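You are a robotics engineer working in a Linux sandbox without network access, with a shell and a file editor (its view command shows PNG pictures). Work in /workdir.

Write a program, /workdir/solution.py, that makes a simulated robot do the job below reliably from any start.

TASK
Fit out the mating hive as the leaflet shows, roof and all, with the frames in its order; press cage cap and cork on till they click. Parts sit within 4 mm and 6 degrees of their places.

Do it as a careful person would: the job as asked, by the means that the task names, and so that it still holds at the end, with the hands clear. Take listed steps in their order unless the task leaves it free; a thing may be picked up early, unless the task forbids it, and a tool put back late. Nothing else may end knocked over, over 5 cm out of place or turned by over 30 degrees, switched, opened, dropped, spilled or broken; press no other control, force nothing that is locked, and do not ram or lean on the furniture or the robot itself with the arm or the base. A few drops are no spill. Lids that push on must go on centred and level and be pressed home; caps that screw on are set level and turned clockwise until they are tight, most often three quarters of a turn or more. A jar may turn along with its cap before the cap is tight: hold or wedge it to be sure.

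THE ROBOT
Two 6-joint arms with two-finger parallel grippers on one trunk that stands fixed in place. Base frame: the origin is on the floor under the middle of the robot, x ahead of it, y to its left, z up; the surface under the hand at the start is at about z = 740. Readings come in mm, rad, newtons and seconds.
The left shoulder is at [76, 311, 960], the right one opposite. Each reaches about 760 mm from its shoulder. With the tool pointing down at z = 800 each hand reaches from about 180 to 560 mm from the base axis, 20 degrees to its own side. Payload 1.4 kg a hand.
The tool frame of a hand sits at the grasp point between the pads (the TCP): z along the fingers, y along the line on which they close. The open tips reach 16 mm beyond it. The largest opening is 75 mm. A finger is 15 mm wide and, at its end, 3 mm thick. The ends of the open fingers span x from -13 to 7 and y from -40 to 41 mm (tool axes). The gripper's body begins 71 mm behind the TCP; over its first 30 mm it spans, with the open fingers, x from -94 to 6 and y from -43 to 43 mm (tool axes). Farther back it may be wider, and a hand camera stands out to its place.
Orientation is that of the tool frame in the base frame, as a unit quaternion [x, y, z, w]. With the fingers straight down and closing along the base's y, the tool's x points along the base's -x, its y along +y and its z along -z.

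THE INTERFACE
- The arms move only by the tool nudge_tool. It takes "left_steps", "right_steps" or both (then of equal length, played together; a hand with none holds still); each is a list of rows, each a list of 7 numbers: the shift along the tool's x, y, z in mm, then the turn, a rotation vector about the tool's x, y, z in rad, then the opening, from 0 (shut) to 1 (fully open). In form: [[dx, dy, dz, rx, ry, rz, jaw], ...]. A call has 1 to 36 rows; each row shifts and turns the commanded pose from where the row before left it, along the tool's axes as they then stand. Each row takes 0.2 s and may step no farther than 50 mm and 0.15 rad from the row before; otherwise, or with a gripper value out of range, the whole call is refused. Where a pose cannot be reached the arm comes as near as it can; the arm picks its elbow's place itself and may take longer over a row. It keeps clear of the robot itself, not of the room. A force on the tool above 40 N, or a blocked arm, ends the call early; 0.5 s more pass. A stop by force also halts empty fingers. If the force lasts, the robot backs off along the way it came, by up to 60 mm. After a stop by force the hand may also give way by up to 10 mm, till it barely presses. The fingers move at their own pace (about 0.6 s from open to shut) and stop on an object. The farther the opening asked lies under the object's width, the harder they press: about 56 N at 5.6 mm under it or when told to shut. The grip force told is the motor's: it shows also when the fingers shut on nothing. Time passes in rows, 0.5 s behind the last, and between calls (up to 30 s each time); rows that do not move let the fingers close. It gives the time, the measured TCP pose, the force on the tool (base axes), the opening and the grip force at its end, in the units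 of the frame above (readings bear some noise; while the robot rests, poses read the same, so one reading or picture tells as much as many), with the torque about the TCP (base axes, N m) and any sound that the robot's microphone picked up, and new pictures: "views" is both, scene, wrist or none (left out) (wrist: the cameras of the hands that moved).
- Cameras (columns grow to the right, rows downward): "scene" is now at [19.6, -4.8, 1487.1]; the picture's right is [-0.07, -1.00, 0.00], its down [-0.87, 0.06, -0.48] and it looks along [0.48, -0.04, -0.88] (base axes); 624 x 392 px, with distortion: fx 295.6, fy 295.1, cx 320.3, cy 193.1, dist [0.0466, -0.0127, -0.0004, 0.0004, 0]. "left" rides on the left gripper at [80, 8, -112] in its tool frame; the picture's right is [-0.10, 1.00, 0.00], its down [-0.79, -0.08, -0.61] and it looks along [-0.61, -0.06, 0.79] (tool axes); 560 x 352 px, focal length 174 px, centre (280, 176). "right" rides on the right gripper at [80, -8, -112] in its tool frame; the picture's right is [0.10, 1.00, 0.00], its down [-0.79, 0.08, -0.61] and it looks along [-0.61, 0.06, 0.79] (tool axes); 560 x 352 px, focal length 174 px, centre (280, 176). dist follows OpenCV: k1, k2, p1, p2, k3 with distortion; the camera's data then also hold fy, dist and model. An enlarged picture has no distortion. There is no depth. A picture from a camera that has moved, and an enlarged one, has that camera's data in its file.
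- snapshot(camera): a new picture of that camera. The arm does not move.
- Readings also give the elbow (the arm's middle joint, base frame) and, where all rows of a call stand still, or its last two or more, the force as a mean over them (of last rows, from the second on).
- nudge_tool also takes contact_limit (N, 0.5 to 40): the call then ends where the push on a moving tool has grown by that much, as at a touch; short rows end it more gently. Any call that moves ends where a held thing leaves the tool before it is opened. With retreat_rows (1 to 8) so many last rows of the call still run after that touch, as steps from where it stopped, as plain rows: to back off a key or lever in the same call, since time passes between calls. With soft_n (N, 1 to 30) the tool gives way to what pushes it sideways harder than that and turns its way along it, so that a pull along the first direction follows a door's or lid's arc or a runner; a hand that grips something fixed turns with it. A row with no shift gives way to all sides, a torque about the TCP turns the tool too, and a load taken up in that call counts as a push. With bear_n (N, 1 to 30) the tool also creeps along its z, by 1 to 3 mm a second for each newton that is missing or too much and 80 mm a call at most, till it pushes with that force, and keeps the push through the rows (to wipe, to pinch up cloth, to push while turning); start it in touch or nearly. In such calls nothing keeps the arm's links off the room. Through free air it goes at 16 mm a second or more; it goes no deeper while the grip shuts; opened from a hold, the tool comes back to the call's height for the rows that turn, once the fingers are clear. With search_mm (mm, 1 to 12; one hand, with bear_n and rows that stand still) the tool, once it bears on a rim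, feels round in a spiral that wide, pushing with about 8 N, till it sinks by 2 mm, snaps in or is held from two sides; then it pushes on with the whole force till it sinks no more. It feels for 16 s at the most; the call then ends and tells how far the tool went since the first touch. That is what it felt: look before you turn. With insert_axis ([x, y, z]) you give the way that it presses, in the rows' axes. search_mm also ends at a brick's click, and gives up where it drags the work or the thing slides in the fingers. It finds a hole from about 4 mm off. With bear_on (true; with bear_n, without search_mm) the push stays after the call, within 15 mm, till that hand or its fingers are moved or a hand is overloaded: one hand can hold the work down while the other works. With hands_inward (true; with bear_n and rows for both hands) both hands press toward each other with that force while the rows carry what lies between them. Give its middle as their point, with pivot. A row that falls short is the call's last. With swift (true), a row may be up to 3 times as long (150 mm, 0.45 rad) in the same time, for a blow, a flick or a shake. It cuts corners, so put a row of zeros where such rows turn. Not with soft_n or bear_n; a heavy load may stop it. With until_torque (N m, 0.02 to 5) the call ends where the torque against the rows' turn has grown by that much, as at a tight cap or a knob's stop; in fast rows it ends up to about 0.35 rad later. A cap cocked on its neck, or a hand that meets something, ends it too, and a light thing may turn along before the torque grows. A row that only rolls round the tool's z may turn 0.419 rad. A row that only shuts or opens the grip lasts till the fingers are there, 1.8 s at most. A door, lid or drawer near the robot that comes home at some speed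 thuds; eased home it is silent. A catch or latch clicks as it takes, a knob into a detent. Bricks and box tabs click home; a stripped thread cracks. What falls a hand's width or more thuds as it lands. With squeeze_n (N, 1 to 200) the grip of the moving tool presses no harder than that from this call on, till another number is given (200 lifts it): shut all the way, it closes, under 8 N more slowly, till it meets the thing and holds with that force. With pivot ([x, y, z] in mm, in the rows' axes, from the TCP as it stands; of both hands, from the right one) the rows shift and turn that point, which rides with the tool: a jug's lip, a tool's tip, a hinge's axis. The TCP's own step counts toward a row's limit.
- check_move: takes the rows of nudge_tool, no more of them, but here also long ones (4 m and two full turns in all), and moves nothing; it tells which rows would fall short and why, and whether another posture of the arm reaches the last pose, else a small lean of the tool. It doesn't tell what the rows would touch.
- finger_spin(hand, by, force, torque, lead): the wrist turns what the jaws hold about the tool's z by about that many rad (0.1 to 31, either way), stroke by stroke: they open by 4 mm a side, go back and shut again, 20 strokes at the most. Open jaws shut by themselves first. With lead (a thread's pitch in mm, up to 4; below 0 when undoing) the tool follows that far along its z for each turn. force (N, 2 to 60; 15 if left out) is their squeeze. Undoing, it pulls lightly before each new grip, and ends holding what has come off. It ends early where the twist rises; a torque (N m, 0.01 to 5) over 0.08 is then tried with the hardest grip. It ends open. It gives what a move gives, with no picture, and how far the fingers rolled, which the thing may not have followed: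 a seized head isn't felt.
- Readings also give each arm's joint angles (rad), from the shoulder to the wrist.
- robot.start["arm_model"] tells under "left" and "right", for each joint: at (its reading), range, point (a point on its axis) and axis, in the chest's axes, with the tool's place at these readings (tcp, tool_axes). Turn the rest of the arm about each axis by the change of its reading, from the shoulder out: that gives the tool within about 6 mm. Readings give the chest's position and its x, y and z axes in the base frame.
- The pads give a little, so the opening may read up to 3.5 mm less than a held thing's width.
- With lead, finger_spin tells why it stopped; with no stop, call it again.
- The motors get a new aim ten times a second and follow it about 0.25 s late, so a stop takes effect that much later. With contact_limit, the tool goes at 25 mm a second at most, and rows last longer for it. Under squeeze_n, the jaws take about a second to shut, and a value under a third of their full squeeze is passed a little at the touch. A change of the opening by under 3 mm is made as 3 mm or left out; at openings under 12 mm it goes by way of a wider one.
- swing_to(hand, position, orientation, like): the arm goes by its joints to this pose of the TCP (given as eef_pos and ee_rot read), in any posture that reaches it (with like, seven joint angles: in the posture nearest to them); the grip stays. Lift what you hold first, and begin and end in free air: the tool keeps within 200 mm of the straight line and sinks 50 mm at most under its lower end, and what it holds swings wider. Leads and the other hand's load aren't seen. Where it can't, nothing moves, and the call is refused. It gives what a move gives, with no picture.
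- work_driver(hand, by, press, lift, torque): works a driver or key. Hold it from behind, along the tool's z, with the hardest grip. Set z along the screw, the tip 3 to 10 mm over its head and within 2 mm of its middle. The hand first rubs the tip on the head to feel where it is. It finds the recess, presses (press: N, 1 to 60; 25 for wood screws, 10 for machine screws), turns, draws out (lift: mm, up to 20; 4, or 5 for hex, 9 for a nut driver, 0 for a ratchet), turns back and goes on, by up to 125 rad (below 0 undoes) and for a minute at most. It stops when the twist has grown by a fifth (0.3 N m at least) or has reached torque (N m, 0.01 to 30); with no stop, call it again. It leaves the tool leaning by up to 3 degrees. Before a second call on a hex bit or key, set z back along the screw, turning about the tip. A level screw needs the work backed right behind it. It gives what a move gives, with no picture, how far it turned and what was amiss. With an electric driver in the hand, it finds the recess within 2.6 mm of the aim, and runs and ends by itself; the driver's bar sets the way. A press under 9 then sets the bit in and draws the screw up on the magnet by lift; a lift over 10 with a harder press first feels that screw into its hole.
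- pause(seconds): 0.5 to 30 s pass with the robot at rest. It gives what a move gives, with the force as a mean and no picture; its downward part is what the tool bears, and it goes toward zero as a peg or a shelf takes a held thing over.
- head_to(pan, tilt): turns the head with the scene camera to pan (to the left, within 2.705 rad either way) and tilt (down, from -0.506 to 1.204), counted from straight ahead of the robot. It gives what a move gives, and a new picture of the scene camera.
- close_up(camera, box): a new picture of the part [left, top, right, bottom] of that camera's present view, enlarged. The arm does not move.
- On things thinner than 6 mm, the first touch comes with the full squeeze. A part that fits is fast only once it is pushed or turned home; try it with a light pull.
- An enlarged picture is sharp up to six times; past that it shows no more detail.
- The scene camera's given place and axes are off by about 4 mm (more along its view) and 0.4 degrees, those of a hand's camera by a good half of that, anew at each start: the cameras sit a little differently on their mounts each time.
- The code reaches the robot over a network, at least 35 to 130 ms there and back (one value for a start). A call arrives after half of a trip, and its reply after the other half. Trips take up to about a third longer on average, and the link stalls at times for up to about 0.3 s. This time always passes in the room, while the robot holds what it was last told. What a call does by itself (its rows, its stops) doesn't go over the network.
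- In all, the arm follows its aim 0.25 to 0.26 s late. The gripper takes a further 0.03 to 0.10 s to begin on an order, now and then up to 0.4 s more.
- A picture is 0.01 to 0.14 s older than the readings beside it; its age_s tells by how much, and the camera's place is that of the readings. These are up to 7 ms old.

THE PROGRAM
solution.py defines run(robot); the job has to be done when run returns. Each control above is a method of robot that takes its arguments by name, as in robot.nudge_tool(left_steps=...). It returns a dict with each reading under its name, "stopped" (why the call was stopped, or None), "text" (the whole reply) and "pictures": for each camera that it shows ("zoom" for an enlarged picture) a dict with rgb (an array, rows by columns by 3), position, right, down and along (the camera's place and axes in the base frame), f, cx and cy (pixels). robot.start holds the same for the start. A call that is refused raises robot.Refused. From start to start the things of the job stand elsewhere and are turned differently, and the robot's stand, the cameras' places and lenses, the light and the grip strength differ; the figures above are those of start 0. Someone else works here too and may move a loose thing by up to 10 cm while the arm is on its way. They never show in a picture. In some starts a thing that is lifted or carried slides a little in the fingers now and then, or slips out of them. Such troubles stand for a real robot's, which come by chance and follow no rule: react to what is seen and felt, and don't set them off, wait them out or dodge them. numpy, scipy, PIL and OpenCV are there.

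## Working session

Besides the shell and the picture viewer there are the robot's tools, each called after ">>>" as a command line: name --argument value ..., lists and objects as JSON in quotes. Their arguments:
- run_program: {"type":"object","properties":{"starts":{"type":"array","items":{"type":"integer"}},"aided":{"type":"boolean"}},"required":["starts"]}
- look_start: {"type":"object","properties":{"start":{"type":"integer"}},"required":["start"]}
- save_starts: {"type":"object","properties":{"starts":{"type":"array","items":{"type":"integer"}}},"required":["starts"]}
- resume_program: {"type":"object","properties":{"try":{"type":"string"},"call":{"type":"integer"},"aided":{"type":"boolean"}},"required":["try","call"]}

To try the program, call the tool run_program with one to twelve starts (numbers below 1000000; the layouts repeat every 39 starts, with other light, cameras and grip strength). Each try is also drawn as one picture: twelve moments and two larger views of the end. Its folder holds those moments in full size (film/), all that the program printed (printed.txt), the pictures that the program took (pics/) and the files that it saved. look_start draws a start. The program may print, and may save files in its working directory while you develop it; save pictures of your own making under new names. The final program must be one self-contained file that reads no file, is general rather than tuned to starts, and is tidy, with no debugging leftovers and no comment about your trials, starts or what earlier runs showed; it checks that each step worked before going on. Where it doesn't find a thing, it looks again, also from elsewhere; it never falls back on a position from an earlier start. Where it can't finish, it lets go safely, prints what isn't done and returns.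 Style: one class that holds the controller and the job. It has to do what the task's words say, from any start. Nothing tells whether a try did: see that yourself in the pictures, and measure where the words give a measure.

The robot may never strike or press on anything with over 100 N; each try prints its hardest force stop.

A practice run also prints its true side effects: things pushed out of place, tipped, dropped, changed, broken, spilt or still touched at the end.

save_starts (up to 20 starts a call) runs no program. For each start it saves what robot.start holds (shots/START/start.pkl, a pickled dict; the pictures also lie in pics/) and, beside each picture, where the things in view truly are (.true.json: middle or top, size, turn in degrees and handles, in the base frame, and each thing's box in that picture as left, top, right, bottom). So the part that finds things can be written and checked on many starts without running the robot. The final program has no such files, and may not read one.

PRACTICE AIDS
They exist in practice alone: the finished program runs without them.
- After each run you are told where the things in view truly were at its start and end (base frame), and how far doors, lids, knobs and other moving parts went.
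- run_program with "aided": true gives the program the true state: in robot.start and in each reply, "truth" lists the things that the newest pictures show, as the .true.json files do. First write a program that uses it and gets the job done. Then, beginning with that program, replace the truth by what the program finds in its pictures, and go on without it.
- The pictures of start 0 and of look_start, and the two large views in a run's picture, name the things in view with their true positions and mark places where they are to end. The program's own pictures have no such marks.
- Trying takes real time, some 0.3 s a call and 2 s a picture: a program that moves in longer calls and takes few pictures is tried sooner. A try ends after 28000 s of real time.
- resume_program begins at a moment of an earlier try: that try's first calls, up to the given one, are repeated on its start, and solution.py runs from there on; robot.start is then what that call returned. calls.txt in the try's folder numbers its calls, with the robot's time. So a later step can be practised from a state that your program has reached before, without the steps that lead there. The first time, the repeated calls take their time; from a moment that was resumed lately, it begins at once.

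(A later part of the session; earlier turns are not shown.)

```bash
cd /workdir && cp -r src dev/src_v10 && wc -l src/*.py && cat src/78_job.py src/79_run.py
```

```text
    97 src/10_geometry.py
    91 src/20_arm.py
   194 src/30_shapes.py
    66 src/35_steps.py
   261 src/40_fit.py
   324 src/50_find.py
   339 src/60_plan.py
   344 src/62_slide.py
   149 src/68_control.py
   191 src/70_robot.py
   170 src/72_look.py
   121 src/73_survey.py
   181 src/75_handle.py
    63 src/77_slide.py
   303 src/78_job.py
    70 src/79_run.py
  2964 total

    # ------------------------------------------------------------ the job

    def reserved(self):
        """The rack's own place, while it is away."""
        return [] if self.rack_home is None else [body("rack", self.rack_home, "place of the rack")]

    def best_stand(self, staying, kept_clear=()):
        things = self.things | {place.name: place for place in self.reserved()}
        return choose_stand(things, self.ground, staying, self.poor_stands, kept_clear)

    def stops_for(self, thing, kept_clear=(), rests=1):
        """Ways to set a thing down, in its first few rests, that leave the floor before the entrance free."""
        due = self.due()[0]
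        apron = [body("apron", self.things["box"].at)] * (due in STEPS[:2] and (due.name != thing.name or bool(kept_clear)))
        return [way for rest in rests_of(thing.kind)[:rests]
                for way in free_stops(thing.kind, rest, self.obstacles(thing), [*apron, *self.reserved(), *kept_clear], self.ground)
                if mismatch(thing.kind, way[0], thing.at) > 25]

    def open_ways(self, thing, ways, ignored):
        loose = [other for other in self.obstacles(thing, *ignored) if other.kind in CLEARING and not other.base]
        return [way for way in ways if gaps(carry_balls(way, filling(thing.kind)), loose).min() > 0]

    def plan(self, thing, goals, ignored=()):
        """The moves that take a thing to one of some ways, were some other things gone; None if there are none."""
        obstacles, upright = self.obstacles(thing, *ignored), thing.at[2, :3] @ rests_of(thing.kind)[0][2, :3] > 0.9
        return choose_moves(grasps_of(thing.kind), lifting_way(thing.kind, thing.at, obstacles), self.open_ways(thing, goals, ignored),
                            partial(self.stops_for, thing, rests=1 if upright else 4), obstacles, self.ground)

    def plan_shoves(self, thing, goals, ignored=()):
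        """Strokes that bring a thing to where a hand can take it, and then the moves to its goals; None if there are none."""
        grasps, obstacles = grasps_of(thing.kind), self.obstacles(thing, *ignored)
        goals = [way for way in self.open_ways(thing, goals, ignored) if len(goals) > 1 or best_hold(grasps, way, obstacles)]
        if not goals or corners_of(thing)[:, 2].min() > TABLE + 3:
            return None
        priors = np.tile(np.where(np.isfinite(rough_costs(grasps, turned_about(thing))).any((0, 1)), DETOUR, np.inf), (2, 1))
        if len(goals) == 1:
            balls = carry_balls(goals[0][0] @ grasps.tools, hand_balls("left", grasps.widths + 9))
            suited = np.isfinite(rough_costs(grasps, goals)[0]) & (gaps(balls, obstacles).min(1) > 1)
            priors -= DETOUR * np.repeat(suited.reshape(2, -1, grasps.alike).any(2), grasps.alike, axis=1)
        with_rake = any(other.kind == "float" and not other.base for other in self.obstacles(thing))
        chains = ((chain, body(thing.kind, chain[-1].poses[-1], thing.name))
                  for chain in choose_shoves(thing, priors + grasps.costs, obstacles, self.ground, with_rake))
        for chain, shoved_thing in islice((pair for pair in chains if lifting_cost(pair[1], obstacles) < np.inf), 8):
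            moves = self.plan(shoved_thing, goals, ignored)
            if moves:
                return chain + moves
        return None

    def move_to_stop(self, thing, move):
        self.set_down(self.take(thing, move), move.join, move.openings[1])

    def clear_away(self, thing, kept_clear, staying):
        """Takes a loose thing a step toward a place where it is out of the way; tells whether it could."""
        if thing.kind == "box":
            stand = self.best_stand(staying, kept_clear)
            return len(stand.route) > 1 and self.move_box(stand, staying)
        if self.cleared.count(thing.name) > 12:
            return False
        self.cleared.append(thing.name)
        vacated = self.vacated.get(thing.name, [])
        for lanes in [vacated + kept_clear, kept_clear][not vacated:]:
            stops = self.stops_for(thing, lanes) or self.stops_for(thing, kept_clear[-2:])
            moves = self.plan(thing, stops)
            if moves:
                break
        if self.unblock(thing, stops, moves, staying):
            return True
        if moves:
            self.vacated[thing.name] = vacated + kept_clear
            self.move_to_stop(thing, moves[0])
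        return bool(moves)

    def unblock(self, thing, goals, moves, staying):
        """Clears away what keeps the hand off a thing, or shoves that, if the moves to its goals are poor or none; tells whether it did."""
        limit = price(moves) - DETOUR - 3
        if limit < 4:
            return False
        ends = np.array([[*middle_of(thing), 0], *[[*way[-1, :3, 3], 0] for way in goals if len(goals) == 1]])
        near = [other for other in self.obstacles(thing, *staying) if not other.base and gaps(ends, [other], 240.0).min() < 240]
        loose = sorted((other for other in near if other.kind in CLEARING), key=lambda other: -CLEARING[other.kind])
        boxes = [other for other in near if other.kind == "box"]

        def better_moves(*arguments):
            others = self.plan(*arguments)
            return others if price(others) < limit else None

        planners = [better_moves] if moves else [self.plan, self.plan_shoves]
        for ignored, planner in list(product([[], *filter(None, (loose, boxes and boxes + loose))], planners))[1:]:
            found = planner(thing, goals, ignored)
            if not found:
                continue
            aside = [other for other in ignored if gaps(carry_balls(other.at, filling(other.kind)), lanes_of(thing, found)).min() > 5]
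            for spared in [aside, *([other] for other in ignored)]:
                fewer = [other for other in ignored if not among(other, spared)]
                without = 0 < len(fewer) < len(ignored) and planner(thing, goals, fewer)
                ignored, found = (fewer, without) if without else (ignored, found)
            if not ignored:
                self.shove(thing, found[0])
                return True
            if len(staying) < 3 and any(self.clear_away(other, lanes_of(thing, found), [*staying, thing]) for other in ignored[::-1]):
                return True
        return not moves and len(staying) < 3 and self.slide_aside(thing, goals, loose, staying)

    def in_rack(self):
        racks = [thing for thing in self.obstacles() if thing.kind == "rack"]
        return [thing for rack in racks for thing in self.obstacles(rack)
                if (np.abs(carry(inverse(rack.at), middle_of(thing))[:2]) < (125, 55)).all()]

    @contextmanager
    def loaded_rack(self):
        """Lets what hangs in the rack count as a part of it for a while."""
        hanging = self.in_rack()
        for thing in hanging:
            thing.base = "rack"
        try:
            yield
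        finally:
            for thing in hanging:
                thing.base = None

    def routes_for(self, thing, staying):
        away = thing.kind == "rack" and self.rack_home is not None
        with self.loaded_rack():
            slides = slides_of(thing, self.obstacles() + self.reserved() * (not away), self.ground, staying)
        return routes_near(thing, self.rack_home if away else thing.at, slides)

    def slide(self, thing, berth, staying):
        """Clears one thing out of the way of the box or the rack, or else slides that along its route; tells whether it could."""
        if berth.blockers:
            lanes = [body(thing.kind, at) for at in berth.route]
            return any(self.clear_away(other, lanes, [*staying, thing]) for other in berth.blockers)
        if thing.kind == "rack" and self.rack_home is None:
            self.rack_home = thing.at
        with self.loaded_rack():
            self.drag(thing, smoothed(berth.route))
        return True

    def would_do(self, thing, goals, ignored, other, at):
        """Tells whether a thing could be got to its goals, were some things gone and another one elsewhere."""
        with self.loaded_rack():
            before = other.at
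            self.shift(other, at)
            goals = [at @ inverse(before) @ way for way in goals] if other.kind == "box" and len(goals) == 1 else goals
            found = self.plan(thing, goals, ignored) or self.plan_shoves(thing, goals, ignored)
            self.shift(other, before)
        return bool(found)

    def slide_aside(self, thing, goals, loose, staying):
        """Makes way for a hand where the rack or the open box keeps it off a thing; tells whether it did."""
        heavy = [self.things[name] for name in ("rack", "box")[:2 - bool(self.things["crown board"].base)] if name in self.things]
        heavy = [other for other in heavy if not among(other, staying) and not among(thing, self.in_rack())]
        for other, ignored in [(other, loose) for other in heavy] + [(one, [two, *loose]) for two, one in permutations(heavy, 2)]:
            trial = partial(self.would_do, thing, goals)
            if trial([other, *ignored], other, other.at) and not trial(ignored, other, other.at):
                for berth in islice(self.routes_for(other, [*staying, thing]), 70):
                    if trial(ignored, other, berth.route[-1]):
                        return self.slide(other, berth, [*staying, thing])
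        return False

    def rack_is_back(self):
        return self.rack_home is None or off_place("rack", self.things["rack"].at, self.rack_home) < RACK_LEEWAY + 5

    def put_rack_back(self):
        """Takes the rack a step toward its place; tells whether there is no more to be done about it."""
        if self.rack_is_back():
            return True
        rack, staying = self.things["rack"], [self.things["box"]]
        berth = next(self.routes_for(rack, staying), None)
        return not berth or off_place("rack", berth.route[-1], self.rack_home) > RACK_LEEWAY or not self.slide(rack, berth, staying)

    def shut_in(self, stand):
        """The loose parts that a hand could hardly take when they are due, were the box at the end of its route."""
        fixed, hive = [thing for thing in self.obstacles() if thing.name not in PARTS], [body("box", stand.route[-1])]
        for part in STEPS:
            thing = self.things[part.name]
            if not thing.base and part.kind in CLEARING:
                if lifting_cost(thing, fixed + hive) > min(lifting_cost(thing, fixed) + 9, 99 if CLEARING[part.kind] < 20 else np.inf):
                    yield thing
            if part.name == "crown board":
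                hive.append(body("roof", stand.route[-1] @ SEATS["roof"]))

    def move_box(self, stand, staying, fetched=()):
        """Clears one thing out of the box's way, or else slides the box along its route; tells whether it could."""
        kept_clear = [body("box", at) for at in stand.route] + [body("apron", stand.route[-1])]
        for thing in [*fetched, *stand.blockers]:
            berth = [body("berth", stand.route[-1])] * among(thing, fetched)
            if self.clear_away(thing, berth + kept_clear, staying and [*staying, self.things["box"]]):
                return True
        if len(stand.route) > 1 and not stand.blockers:
            self.drag(self.things["box"], smoothed(stand.route))
            self.look_over(STEPS[:2])
            return True
        return False

    def place_box(self):
        """Turns and slides the box toward where the arms can work on it; tells whether it already stands there."""
        stuck = []
        while len(stuck) < 4:
            stand = self.best_stand(stuck)
            if self.move_box(stand, [], [] if stuck else list(self.shut_in(stand))):
                return False
            if not stand.blockers:
                break
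            stuck += stand.blockers
        return True

    def fetch_shut_in(self):
        """Fetches one of the parts that the closed hive would shut in; tells whether none is left."""
        stand = Record(route=self.things["box"].at[None], blockers=[])
        return not self.move_box(stand, [], list(self.shut_in(stand)))

    def make_room(self, thing):
        """Where no hand can bring a part to its place, first has it looked for anew, then tries another stand for the box."""
        if thing.name in self.doubted and not self.things["crown board"].base:
            if lifting_cost(thing, self.obstacles(thing)) < np.inf:
                self.poor_stands.append(self.things["box"].at)
            if not self.place_box():
                return
        self.doubted.add(thing.name)
        self.forget(thing)
        raise RuntimeError(f"no hand can bring the {thing.name} to its place")

    def fit_part(self, part):
        """Takes a part a step toward its seat; tells whether it is there."""
        thing, base = self.things[part.name], self.things[part.base]
        seat, gate = base.at @ part.seat, min(part.gates)
        shift, turn = off_seat(part.kind, thing.at, seat)
        engaged = (np.linalg.norm(turn) < 22 * DEG and np.linalg.norm(np.cross(shift, part.outward)) < 13
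                   and np.linalg.norm(shift) < part.depth + 8)
        if engaged:
            way, gates = way_home(part), {gate: part.gates[gate]}
            moves = choose_moves(grasps_of(part.kind), thing.at[None], [base.at @ way], list, self.obstacles(thing), self.ground)
        else:
            way, gates = part.way, part.gates
            moves = self.plan(thing, [base.at @ way])
        if not (engaged and moves) and self.unblock(thing, [base.at @ way], moves, [self.things["box"]]):
            return False
        if not moves:
            self.make_room(thing)
            return False
        if len(moves) > 1:
            self.move_to_stop(thing, moves[0])
            return False
        way = inverse(base.at) @ moves[0].join
        arm = self.take(thing, moves[0])
        if not engaged:
            if is_small(thing) and self.stereo(arm, base.at @ way[max(gates)] @ inverse(arm.grip)) < 1.3 * FAIR_STEREO:
                self.show(arm, base.at @ way[-1] @ inverse(arm.grip), base)
            self.travel(arm, base.at @ way[-1] @ inverse(arm.grip))
            self.sight(arm, base, with_head=True)
            self.glide(arm, base.at @ way[:max(gates):-1] @ inverse(arm.grip))
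        self.insert(arm, part, way, gates, engaged and shift @ part.outward > 2.5)
        self.let_go(arm, moves[0].openings[1])
        if part.push == CLICKING_PUSH:
            self.click_home(arm, part)
        return self.inspect(part, arm)

    def sits_right(self, part):
        """Tells whether a part is on its seat, as far as it is known, and if so notes that it is fitted."""
        thing, seat = self.things[part.name], self.things[part.base].at @ part.seat
        shift, turn = off_seat(part.kind, thing.at, seat)
        shift -= min(shift @ part.outward, 0) * part.outward
        level = np.abs(carry(thing.at, thing.shape.hull)[:, 2] - carry(seat, thing.shape.hull)[:, 2]).max() < 4.5
        placed = np.linalg.norm(shift[:2]) < part.play and abs(turn[2]) * thing.shape.half[:2].max() < part.play + 0.5
        if part.push == CLICKING_PUSH:
            level, placed, shift = part.name in self.clicked, np.linalg.norm(shift) < 12, 0 * shift
        thing.base = part.base if level and placed else None
        if thing.base:
            self.shift(thing, nearest(part.kind, seat @ pose(shift * [1, 1, 0], turn * Z), thing.at))
        return bool(thing.base)

    def inspect(self, part, arm=None):
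        """Looks at a part that has been put, in doubt also from elsewhere; tells whether it sits right."""
        thing, base = self.things[part.name], self.things[part.base]
        thing.base = None
        for again in (False, True):
            seat = nearest(part.kind, base.at @ part.seat, thing.at)
            haunts = [nearest(part.kind, at, seat) for at in base.at @ part.haunts]
            focus, doubts = np.r_[corners_of(thing), around(seat, 30)], {"unsure": thing, "loose": True, "guesses": haunts}
            if again:
                points = carry(seat, thing.shape.edges[:, :2].mean(1))
                arm = self.face(points, np.ones(len(points)), self.arms.values())
                self.look(arm)
            if arm:
                shown = support(self.look(arm, focus, with_head=True, **doubts), thing)
            else:
                shown = support(self.interpret([self.head_view(np.r_[focus, corners_of(base)])], **doubts), thing)
            if (shown > 0.25 or again and part.name in self.clicked) and self.sits_right(part):
                return True
            if arm and shown > (0.2 if again else WELL_BORNE):
                return False
        self.forget(thing)
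        raise RuntimeError(f"the {part.name} doesn't show at its place")

    def look_over(self, parts):
        """Inspects fitted parts once more, from the head; those that have shifted are due again."""
        for part in parts:
            if self.things[part.name].base:
                for arm in self.arms.values():
                    self.park(arm)
                self.inspect(part)
        return True

    # ------------------------------------------------------------ getting out of trouble

    def free_hand(self, arm):
        """Puts back what a hand still holds, or else opens it, and parks it."""
        if arm.parked:
            return
        self.relax(arm)
        if arm.held and arm.opening > max(arm.width - 4, 1.5) and len(arm.origin.leave) > 1:
            way, arm.way_out = arm.way_out, []
            if len(way):
                outer = way[np.linalg.norm((way - way[0])[:, :3, 3], axis=1) > np.linalg.norm((arm.held.at - way[0])[:3, 3])]
                self.glide(arm, np.r_[outer[:-1], way[-1:]] @ inverse(arm.grip), 8, no_loads)
            self.set_down(arm, arm.origin.leave, arm.origin.openings[0])
        else:
            if arm.held and len(arm.origin.leave) > 1:
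                self.forget(arm.held)
            self.let_go(arm, max(arm.jaw, arm.opening + 10))
        self.park(arm)

    def persist(self, action):
        """Repeats an action till it tells that its aim is met, recovering from troubles; tells whether it was met."""
        troubles, shaken = 0, False
        for _ in range(40):
            try:
                if shaken:
                    for arm in self.arms.values():
                        self.free_hand(arm)
                    self.survey()
                shaken, self.at_hand = False, None
                if action():
                    return True
            except TROUBLES as trouble:
                print(f"Trouble: {trouble}.")
                if self.at_hand:
                    shun(*self.at_hand)
                troubles, shaken, self.at_hand = troubles + 1, True, None
                if troubles > 7:
                    break
        return False

    def give_up(self):
        """Leaves both hands empty and clear, as far as that can be done."""
        for arm, _ in product(self.arms.values(), range(3)):
            try:
                self.free_hand(arm)
            except TROUBLES as trouble:
                print(f"Trouble: {trouble}.")

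    def due(self):
        return [part for part in STEPS if part.name not in self.things or not self.things[part.name].base]

    def advance(self):
        """Takes the next part a step toward its seat; tells whether it is there."""
        return all((part.name != "crown board" or self.fetch_shut_in()) and self.fit_part(part)
                   and self.look_over(RECHECKS.get(part.name, [])) for part in self.due()[:1])

    def run(self):
        going = self.persist(self.survey) and self.persist(self.place_box)
        for _ in range(len(STEPS) + 8):
            self.persist(self.put_rack_back)
            going = going and self.persist(self.advance)
        self.give_up()
        if not self.rack_is_back():
            print("The rack isn't back in its place.")
        print("Not fitted: " + ", ".join(part.name for part in self.due()) + "." if self.due() else "The hive is fitted out.")


def run(robot):
    HiveFitter(robot).run()
```

```bash
cd /workdir && cat src/62_slide.py src/77_slide.py
```

```text
# ---------------------------------------------------------------- sliding things over the table

RUBS = {"box": 6.0, "rack": 3.5, "roof": 2.5}  # the force (N) that it takes
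FINGERTIPS = np.concatenate([np.linspace(tip, root, 12) for tip, root in (  # balls that stand for the shut fingers
    ((3, 0, 13, 3), (-1, 0, -21, 9)), ((-3, 0, 13, 3), (-20, 0, -21, 12)), ((-9, 0, 7, 4), (-39, 0, -21, 9)))])
RAKE_GRIP = inverse(frame_of((0, 0, 79), X, -Z))  # held by its rod, the float reaches over a far thing and rakes it in
RAKE = carry_balls(RAKE_GRIP, np.array(
    [(x, y, 3.75, 3.75) for x, y in product(np.linspace(-13, 13, 4), np.linspace(-48, 48, 13)) if abs(x) > 12 or abs(y) > 47]
    + [(0, 0, z, 5.7) for z in range(12, 66, 9)]))
STRIDE, STRIDES_A_STAGE, STAGES = 2.5, 8, 6
RISING = pose(np.outer([0, 14, 32, 55], Z))
AIMING_ERRORS = pose([(0, 0, 0), (2, 2, -3), (-2, -2, 1)])


def wrench_at(points, forces):
    return np.concatenate(np.broadcast_arrays(forces, np.cross(points, forces)), -1)


def drag_loads(kind, poses, points):
    """The wrench (base axes) that a hand must give at each of some points to slide a thing through poses."""
    feet = carry(poses, SHAPES[kind].hull)
    rubs = RUBS[kind] * unit(np.gradient(feet, axis=0)) * [1, 1, 0]
    twisting = np.cross(feet - points[:, None], rubs).mean(1) * Z
    return wrench_at(points, rubs.mean(1)) + np.c_[0 * twisting, twisting]


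def choose_stroke(kind, route, obstacles):
    """The hold that takes a thing farthest along a route; None if there is none."""
    grasps = grasps_of(kind)
    for count in np.unique(np.ceil(len(route) * np.array([0.1, 0.2, 0.3, 0.4, 0.5, 0.65, 0.8, 1])).astype(int).clip(2))[::-1]:
        way = route[:count]
        hold = best_hold(grasps, way, obstacles, rough_costs(grasps, [way[::-1]])[0])
        if hold:
            return hold
    return None


def touch(form, at, tools, pusher):
    """Where a pusher's balls come nearest to a thing: the gap, the point, and the direction in which they would press."""
    each, balls = np.arange(len(tools)), carry(tools, pusher[:, :3])
    local = np.float32((balls - at[..., None, :3, 3]) @ at[..., :3, :3])[:, :, None]
    toward = local.clip(*np.float32([form.middles - form.halves, form.middles + form.halves])) - local
    toward = toward.reshape(len(tools), len(pusher) * len(form.pieces), 3)
    apart = np.sqrt(np.einsum("nkj,nkj->nk", toward, toward)) - np.repeat(pusher[:, 3], len(form.pieces))
    nearest = apart.argmin(1)
    toward = (at[..., :3, :3] @ toward[each, nearest, :, None])[..., 0]
    return apart[each, nearest], balls[each, nearest // len(form.pieces)] + toward, unit(toward)


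def shoved(thing, tools, pusher, directions):
    """The poses of a thing at each stage of level strokes against its side; NaN once they ride over or under it, or tip it."""
    form, at, poses = thing.shape, np.tile(thing.at, (len(tools), 1, 1)), []
    gyration, tools = 0.55 * np.linalg.norm(form.half[:2] if thing.at[2, 2] > 0.9 else form.half), tools.copy()
    too_high = TABLE + 0.65 * np.ptp(corners_of(thing)[:, :2], axis=0).min()
    for _ in range(STAGES * STRIDES_A_STAGE):
        tools[:, :3, 3] += STRIDE * directions
        some = np.flatnonzero(np.isfinite(at[:, 0, 3]))
        gap, point, normal = touch(form, at[some], tools[some], pusher)
        some, gap, point, normal = (column[gap < 0] for column in (some, gap, point, normal))
        middle = carry(at[some], form.middle)
        lever = np.cross(Z, point - middle) / gyration
        sticking = directions[some] - lever * ((lever * directions[some]).sum(1) / (1 + (lever ** 2).sum(1)))[:, None]
        facing, wanted = (np.arctan2(v[:, 1], v[:, 0]) for v in (normal, sticking))
        angle = facing + wrap(wanted - facing).clip(-0.4, 0.4)
        force = np.c_[np.cos(angle), np.sin(angle), 0 * angle]
        twist = 0.7 * (lever * force).sum(1)
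        amount = -gap / ((force + lever * twist[:, None]) * normal).sum(1).clip(0.2)
        at[some] = pose(middle + amount[:, None] * force, np.outer(amount * twist / gyration, Z)) @ pose(-middle) @ at[some]
        at[some[(normal[:, 2] < -0.55) | (normal[:, 2] > 0.25) | (point[:, 2] > too_high)]] = np.nan
        poses.append(at.copy())
    return np.array(poses[STRIDES_A_STAGE - 1::STRIDES_A_STAGE])


def stroke_starts(thing, pusher, dice):
    """Random tool poses from above that put a pusher just beside a thing."""
    corners, count = corners_of(thing), 20000
    low, high = corners.min(0) + [-20, -20, 4.5], corners.max(0) + [20, 20, 0]
    azimuths, tilts, rolls = dice.uniform((0, 0, -1.8), (2 * np.pi, 1, 1.8), (count, 3)).T
    if pusher is RAKE:
        tilts, rolls = 0.35 + 0.6 * tilts, np.round(rolls / (90 * DEG)) * 90 * DEG
    tools = spin(Z, azimuths) @ spin(Y, np.pi - 75 * DEG * tilts ** 0.6) @ spin(Z, rolls)
    balls = carry(tools, pusher[:, :3])
    lowest = balls[np.arange(count), balls[..., 2].argmin(1)]
    tools[:, :3, 3] = low + (high - low) * dice.random((count, 3)) ** [1, 1, 2] - lowest
    tools = tools[np.abs(gaps(carry_balls(tools, pusher), [thing]).min(1) - 9) < 3]
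    balls = carry_balls(RISING @ tools[:, None], np.r_[hand_balls("left", 0), pusher])
    return tools[(gaps(balls, [thing], 6.0).min((1, 2)) > 3) & (over_table(balls[:, 0, :len(HAND)]) > 2)]


def random_strokes(thing, raking, dice):
    """Level strokes against a thing, with the rake or the shut fingers: tool poses, shifts, kinds, what each does, and its cost."""
    pusher = RAKE if raking else FINGERTIPS
    tools = np.repeat(stroke_starts(thing, pusher, dice), 2, axis=0)
    turns, normals = spin(Z, dice.uniform(-1.3, 1.3, len(tools))), touch(thing.shape, thing.at, tools, pusher)[2]
    directions = unit((turns[:, :3, :3] @ normals[..., None])[..., 0] * [1, 1, 0])
    some = np.flatnonzero(raking * (directions * tools[:, :3, 2]).sum(1) < 0.3)[:6000 // len(thing.shape.pieces)]
    tools, directions = tools[some], directions[some]
    outcomes = np.array([shoved(thing, tools @ error, pusher, directions) for error in AIMING_ERRORS])
    stages, some = np.nonzero(np.abs(np.diff(outcomes[0], axis=0, prepend=[0 * tools + thing.at])).max((-1, -2)) > 0.05)
    ends, lengths = outcomes[:, stages, some], STRIDE * STRIDES_A_STAGE * (stages + 1)
    spreads = np.linalg.norm(np.ptp(carry(ends, thing.shape.hull), axis=0), axis=-1).max(-1)
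    columns = (tools[some], lengths[:, None] * directions[some], np.full(len(some), raking), ends[0] @ inverse(thing.at),
               3 + 7 * raking + lengths / 60 + spreads / 6)
    return [column[spreads < 40] for column in columns]


@cache
def strokes_of(kind, up):
    """Strokes for a thing that rests with one of its directions pointing up."""
    thing, dice = body(kind, resting(kind, unit(np.array(up)))), np.random.default_rng(0)
    thing.shape = shape([part for part in thing.shape.pieces if part.paint != PAINT["black"]])
    columns = [np.concatenate(column) for column in zip(*[random_strokes(thing, batch < 6, dice) for batch in range(16)])]
    tools, shifts, raking, changes, costs = (column[np.argsort(columns[-1])] for column in columns)
    return Record(kind=kind, rest=thing.at, tools=tools, shifts=shifts, raking=raking, changes=changes, costs=costs, alike=1)


def strokes_from(strokes, place, hand, with_rake):
    """The numbers of the strokes that a hand reaches on a thing at a place, and what each costs there."""
    wrists = strokes.tools[:, :3, 3] - strokes.tools[:, :3, :3] @ WRIST_TO_TCP
    near = np.linalg.norm(wrists - carry(inverse(place), shoulder(hand)), axis=1) < 605
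    some = np.flatnonzero(near & (with_rake | ~strokes.raking))
    some = some[::len(some) // 25000 + 1]
    some = some[solve(hand, place @ strokes.tools[some])[1] > 0.04]
    rooms = np.min([solve(hand, place @ pose(k * strokes.shifts[some]) @ strokes.tools[some])[1] for k in (0, 1)], axis=0)
    good = rooms > 0.04 + 0.04 * strokes.raking[some]
    return some[good], (strokes.costs[some] + 10 * (0.25 - rooms).clip(0))[good]


def clear_stroke(strokes, place, hand, numbers, obstacles):
    """The first of some strokes on a thing at a place that keeps clear of all else; None if none does."""
    shares = np.linspace(0, 1, 6)
    ways = place @ pose(shares[:, None] * strokes.shifts[numbers, None]) @ strokes.tools[numbers, None]
    tools = np.concatenate([ways, RISING[2:] @ ways[:, :1], RISING[2:] @ ways[:, -1:]], 1)
    postures, rooms = solve(hand, tools)
    balls = np.concatenate([carry_balls(tools, hand_balls(hand, 0)), arm_balls(hand, postures)[..., 4:, :]], -2)
    rakes = np.where(strokes.raking[numbers, None], gaps(carry_balls(tools, RAKE[::2]), obstacles, 8.0).min(-1), 8)
    margins = np.min([gaps(balls, obstacles, 8.0).min(-1), rakes, off_robot(balls) - 10,
                      over_table(balls[..., 2 * len(FINGER):, :]), 150 * rooms], (0, 2))
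    for number, way in zip(numbers[margins > 5], ways[margins > 5]):
        poses = place @ between(pose(), strokes.changes[number], shares) @ strokes.rest
        overlaps = (1 - gaps(carry_balls(poses, filling(strokes.kind)), obstacles, 1.0)).sum(1)
        if overlaps.max() < overlaps[0] + 2:
            return Record(hand=hand, raking=strokes.raking[number], way=way, poses=poses, options=strokes,
                          tool=strokes.tools[number], place=place @ strokes.changes[number])
    return None


def choose_shoves(thing, priors, obstacles, ground, with_rake):
    """Chains of strokes that each bring a thing to another place, the most promising first.

    priors tells what each grasp would cost each hand from then on.
    """
    strokes, grasps = strokes_of(thing.kind, tuple(thing.at[2, :3].round(2))), grasps_of(thing.kind)
    useful = [np.flatnonzero(row)[::row.sum() // 110 + 1] for row in np.isfinite(priors)]

    def cells_of(places):
        return np.round(places[..., :2, 3] / 25) @ [1e4, 100] + np.round(heading(places) / (24 * DEG)) % 15

    def hopes(places):
        lacks = [50 * (0.25 - solve(hand, places[:, None] @ strokes.rest @ grasps.tools[some])[1]).clip(0) + row[some]
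                 for hand, some, row in zip(HANDS, useful, priors)]
        return np.concatenate(lacks, 1).min(1) + ((off_table(places[:, None, :3, 3], ground) + 110).clip(0) / 15) ** 2

    place = pose(middle_of(thing) * [1, 1, 0], heading(thing.at @ inverse(strokes.rest)) * Z)
    queue, seen, chain, spent, trials = [], {cells_of(place)}, [], 0, 0
    while True:
        for hand in HANDS:
            numbers, costs = strokes_from(strokes, place, hand, with_rake)
            numbers, costs = numbers[costs.argsort()], np.sort(costs)
            places = place @ strokes.changes[numbers]
            cells, firsts, which = np.unique(cells_of(places), return_index=True, return_inverse=True)
            for k, hope in enumerate(hopes(places[firsts])):
                some = np.flatnonzero(which == k)
                some, cost = some[::len(some) // 25 + 1], spent + costs[some].mean()
                heappush(queue, (cost + hope, cells[k], id(chain), hand, cost, chain, place, numbers[some]))
        stroke = None
        while not stroke:
            if not queue or trials > 1500:
                return
            _, cell, _, hand, spent, chain, place, numbers = heappop(queue)
            if cell not in seen:
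                stroke, trials = clear_stroke(strokes, place, hand, numbers, obstacles), trials + 1
        seen.add(cell)
        chain, place, trials = [*chain, stroke], stroke.place, trials + 12
        yield chain


def lanes_of(thing, actions):
    """Bodies that stand for the room which some strokes on a thing and some moves of it take up."""
    lanes = []
    for action in actions:
        if hasattr(action, "poses"):
            lanes += [body(thing.kind, at) for at in action.poses[1::2]] + [body("hand", at) for at in action.way[::-5]]
            lanes += [body("float", at @ RAKE_GRIP) for at in action.way[::-5] if action.raking]
        else:
            lanes += [body("hand", way[k] @ action.tool) for way in (action.leave, action.join) for k in (0, -1)]
    return lanes


# ---------------------------------------------------------------- where the box and the rack should stand

CLEARING = {"roof": 40, "crown board": 25, "guard": 12, "landing board": 8, "cage": 7, "feeder": 6, "float": 5, "cap": 4, "cork": 4}
RACK_LEEWAY = 30  # how far from its place the rack may be left
HANDOVERS = {"roof": np.inf, "crown board": np.inf, "guard": 60}  # the cost of passing a thing to the other hand


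def turned_about(thing):
    """Ways of a thing as it lies, were it turned all round at a handy place."""
    level = pose(middle_of(thing) * [-1, -1, 0]) @ thing.at
    return pose((400, 300, 0), np.outer(np.arange(12) * 30 * DEG, Z))[:, None] @ np.array([level, level])


def getting_costs(thing):
    """What it would cost each hand to get each grasp of a thing, be it by way of a stop."""
    grasps = grasps_of(thing.kind)
    farther = np.linalg.norm([middle_of(thing) - shoulder(hand) for hand in HANDS], axis=1)
    handover = np.where(farther > farther.min() + 40, HANDOVERS.get(thing.kind, 14), 0)
    pickable = np.isfinite(rough_costs(grasps, turned_about(body(thing.kind, rests_of(thing.kind)[0])))).any((0, 1))
    costs = np.minimum(rough_costs(grasps, [pose(upward(0, 30)) @ thing.at])[0],
                       np.where(pickable, handover[:, None] + 8 + grasps.costs, np.inf))
    return np.repeat(costs.reshape(2, -1, grasps.alike).min(2), grasps.alike, axis=1)


def need(kind, way, priors, fitted):
    """A way in the box's axes, some grasps that suit it, and what each costs each hand wherever the box stands."""
    grasps, some = grasps_of(kind), np.flatnonzero(np.isfinite(priors).any(0))
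    margins = gaps(carry_balls(way[0] @ grasps.tools[some], hand_balls("left", grasps.widths[some] + 9)), fitted).min(1)
    chosen = np.random.default_rng(0).permutation(np.flatnonzero(margins > 1))[:200]
    some = some[chosen]
    return Record(way=way, priors=priors[:, some] + crowding(margins[chosen]), fitted=fitted,
                  grasps=Record(tools=grasps.tools[some], widths=grasps.widths[some], costs=grasps.costs[some]))


def needs_of(things):
    """The needs of the parts that are still to be fitted or are apt to work loose."""
    needs, fitted = [], {"box": body("box", pose())}
    for part in STEPS:
        thing, base = things.get(part.name), fitted[part.base].at
        if thing and (not thing.base or part in STEPS[:2]):
            needs.append(need(part.kind, base @ part.way, getting_costs(thing), list(fitted.values())))
        if part.name == "guard":
            anywhere = np.zeros((2, len(grasps_of(part.kind).tools)))
            needs.append(need(part.kind, way_home(part), anywhere, list(fitted.values())))
        fitted[part.name] = body(part.kind, base @ part.seat)
    return needs


def floor_gaps(kind, poses, thing):
    """How far a thing stands from the floor that another one would cover in some poses."""
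    form, balls = SHAPES[kind], carry_balls(thing.at, filling(thing.kind))
    balls = balls[balls[:, 2] < TABLE + 150]
    outside = np.abs(carry(inverse(poses), balls[:, :3])[..., :2] - form.middle[:2]) - form.half[:2]
    return (np.linalg.norm(outside.clip(0), axis=-1) + outside.max(-1).clip(max=0) - balls[:, 3]).min(-1, initial=np.inf)


def smoothed(route):
    """A route with its corners rounded off."""
    fine = np.concatenate([route[:1]] + [between(a, b, np.array([0.5, 1])) for a, b in zip(route, route[1:])])
    return np.array([fine[0], *[between(a, b, 0.5) for a, b in zip(fine, fine[2:])], fine[-1]])


def off_place(kind, poses, place):
    """How far the corners of a thing in some poses lie, at most, from where they would be in another."""
    return np.linalg.norm(carry(poses, SHAPES[kind].hull) - carry(place, SHAPES[kind].hull), axis=-1).max(-1)


def slides_of(first, things, ground, staying):
    """Poses on a grid to which the box or the rack might be slid, what it costs to get to each, and the routes.

    Most other things can be cleared away at a price, unless they are staying.
    """
    others = [thing for thing in things if thing is not first and not thing.base]
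    sweepers = [first] + [thing for thing in things if thing.kind == "landing board" and thing.base == first.name]
    prices = np.array([1000 if among(thing, staying) else (CLEARING | {"box": 30}).get(thing.kind, 1000) for thing in others])
    offsets = np.stack(np.meshgrid(np.arange(-10, 6), np.arange(-9, 10), np.arange(30), indexing="ij"), -1)
    numbers = np.arange(offsets[..., 0].size).reshape(offsets.shape[:3])
    offsets, start = offsets.reshape(-1, 3), numbers[10, 9, 0]
    poses = pose(first.at[:3, 3] + offsets * [20, 20, 0], np.outer(heading(first.at) + 12 * DEG * offsets[:, 2], Z))
    apart = np.min([[floor_gaps(own.kind, poses @ inverse(first.at) @ own.at, thing) for thing in others]
                    for own in sweepers], axis=0)
    blocked, feet = apart < np.minimum(apart[:, [start]] - 1, 7), carry(poses, first.shape.hull)
    too_near = (off_table(feet, ground) > -10) | (feet[..., 0].min(1) < 225)
    links = []
    for shift in product((-1, 0, 1), repeat=3):
        ends = np.roll(numbers, shift, (0, 1, 2)).ravel()
        lengths = 0.01 + 0.3 * np.linalg.norm(shift) + prices @ (blocked[:, ends] & ~blocked) + 1000 * too_near[ends]
        links.append(np.c_[lengths, numbers.ravel(), ends][np.abs(offsets[ends] - offsets)[:, :2].max(1) < 2])
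    lengths, *pairs = np.concatenate(links).T
    totals, before = dijkstra(csr_matrix((lengths, np.array(pairs, int))), indices=start, return_predecessors=True)

    def route_to(node):
        route = [node]
        while route[0] != start:
            route.insert(0, before[route[0]])
        return Record(route=poses[route], blockers=[thing for thing, hit in zip(others, blocked[:, route].any(1)) if hit])

    return Record(poses=poses, totals=totals + 4 * (totals > 0), even=offsets.sum(1) % 2 == 0, route_to=route_to,
                  others=others, prices=prices)


def routes_near(thing, home, slides):
    """Routes for the box or the rack, with the things in their way; first those that end handily near a place."""
    off, turns = off_place(thing.kind, slides.poses, home), np.abs(heading(slides.poses @ inverse(home)))
    totals = slides.totals + off / 8 + (thing.kind == "rack") * 100 * (turns + (off > RACK_LEEWAY))
    while totals.min() < 200:
        node = totals.argmin()
        yield slides.route_to(node)
        totals[off_place(thing.kind, slides.poses, slides.poses[node]) < (25 if thing.kind == "rack" else 65)] = np.inf


def choose_stand(things, ground, staying, poor, kept_clear=()):
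    """A route for the box to where its parts can be fitted best, and the things in its way.

    Some things can't give way, and some stands have proved poor.
    """
    slides = slides_of(things["box"], things.values(), ground, staying)
    poses, others = slides.poses, slides.others
    intruding = np.any([floor_gaps("box", poses, lane) < 5 for lane in kept_clear], axis=0)
    totals = slides.totals + 2000 * intruding * (slides.totals > 0) + 500 * intruding
    totals += sum(60 * (off_place("box", poses, stand) < 70) for stand in poor)
    if not all(things[part.name].base for part in STEPS[:2]):
        totals += slides.prices.clip(max=60) @ np.array([floor_gaps("apron", poses, thing) < 0 for thing in others])
    nodes, needs = np.flatnonzero(slides.even & (totals < totals[slides.even].min() + 100)), needs_of(things)
    hopeless = 15 if kept_clear else 150

    def rough(want, nodes):
        costs = rough_costs(want.grasps, poses[nodes, None] @ want.way) + want.priors
        return costs.min((1, 2), initial=np.inf).clip(max=hopeless)

    for want in needs:
        totals[nodes] += rough(want, nodes)
        nodes = nodes[totals[nodes] < totals[nodes].min() + 40]
    lasting, best, least = [thing for thing in others if CLEARING.get(thing.kind, 1000) > 20], None, np.inf
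    for node in sorted(nodes, key=totals.__getitem__)[:80]:
        for want in needs:
            if totals[node] < least and want.way[0, 2, 3] < 60 and want.way[0, 1, 3] < -60:
                hive = [body(thing.kind, poses[node] @ thing.at) for thing in want.fitted]
                hold = best_hold(want.grasps, poses[node] @ want.way, lasting + hive, want.priors)
                totals[node] += min(hold.cost if hold else np.inf, hopeless) - rough(want, [node])[0]
        if totals[node] < least:
            best, least = node, totals[node]
    return slides.route_to(best)



    # ------------------------------------------------------------ sliding

    def drag(self, thing, route):
        """Pinches a thing and slides it along as much of a route as one hold allows."""
        stroke = choose_stroke(thing.kind, route, self.obstacles(thing) + self.riders(thing)[1:])
        if not stroke:
            raise RuntimeError(f"no hand can slide the {thing.name}")
        arm = self.pinch(thing, stroke)
        grip = inverse(tool_of(arm)) @ thing.at
        try:
            self.glide(arm, stroke.join[1:] @ inverse(grip), 8,
                       lambda tools: drag_loads(thing.kind, tools @ grip, carry(tools, 10 * Z)))
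        finally:
            at = tool_of(arm) @ grip
            self.shift(thing, pose((*at[:2, 3], TABLE), heading(at) * Z))
        self.let_go(arm, stroke.openings[1])
        self.sight(arm, thing)

    def sweep(self, arm, thing, stroke, way):
        """Makes a stroke against a thing: leads the shut fingers, or what they hold, along a way."""
        self.at_hand = stroke.options, stroke.tool
        way, change = inverse(thing.at) @ way, inverse(stroke.poses[0]) @ stroke.poses[-1]

        def tools():
            return thing.at @ way @ inverse(arm.grip) if arm.held else thing.at @ way

        self.travel(arm, RISING[-1] @ tools()[0], 0)
        self.sight(arm, thing, with_head=bool(arm.held))
        way = tools()
        tip = carry(arm.grip, 0 * Z) if arm.held else 12 * Z
        self.glide(arm, [RISING[1] @ way[0]], 8)
        self.settle(arm, RISING[1] @ way[0], tip, miss_weights(Z, 1, 30 if arm.held else 15), 2, 3)
        self.glide(arm, way[:1], 5, no_loads)
        direction = unit((way[-1] - way[0])[:3, 3])
        self.glide(arm, way[1:], 6, lambda poses: wrench_at(carry(poses, tip), RUBS.get(thing.kind, 0.3) * direction))
        start, thing.at = thing.at, thing.at @ change
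        self.relax(arm)
        self.glide(arm, pose(-10 * direction) @ RISING[[0, 1, 3]] @ tool_of(arm))
        result = self.look(arm, with_head=True, unsure=thing, guesses=between(start, thing.at, [0.75, 0.5, 0]))
        if support(result, thing) < WELL_BORNE + 0.15:
            self.refind(thing, result.views, 70)
        if mismatch(thing.kind, thing.at, start) < mismatch(thing.kind, thing.at, start @ change):
            shun(*self.at_hand)

    def shove(self, thing, stroke):
        """Moves a thing with a stroke; where that takes the rake, the float may have to be brought to hand first."""
        if not stroke.raking:
            self.sweep(self.arms[stroke.hand], thing, stroke, stroke.way)
            return
        rake, self.at_hand = self.things["float"], (stroke.options, stroke.tool)
        obstacles, lanes = self.obstacles(rake), lanes_of(thing, [stroke])
        moves = choose_moves(grasps_of(rake.kind), lifting_way(rake.kind, rake.at, obstacles), [stroke.way @ RAKE_GRIP],
                             partial(self.stops_for, rake, lanes, 4), obstacles, self.ground)
        if not moves:
            if lifting_cost(rake, obstacles) < np.inf or not self.clear_away(rake, lanes, [thing]):
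                raise RuntimeError(f"the float can't be brought behind the {thing.name}")
        elif len(moves) > 1:
            self.move_to_stop(rake, moves[0])
        else:
            arm = self.take(rake, moves[0])
            self.sweep(arm, thing, stroke, moves[0].join)
            self.set_down(arm, moves[0].leave, moves[0].openings[0])
```

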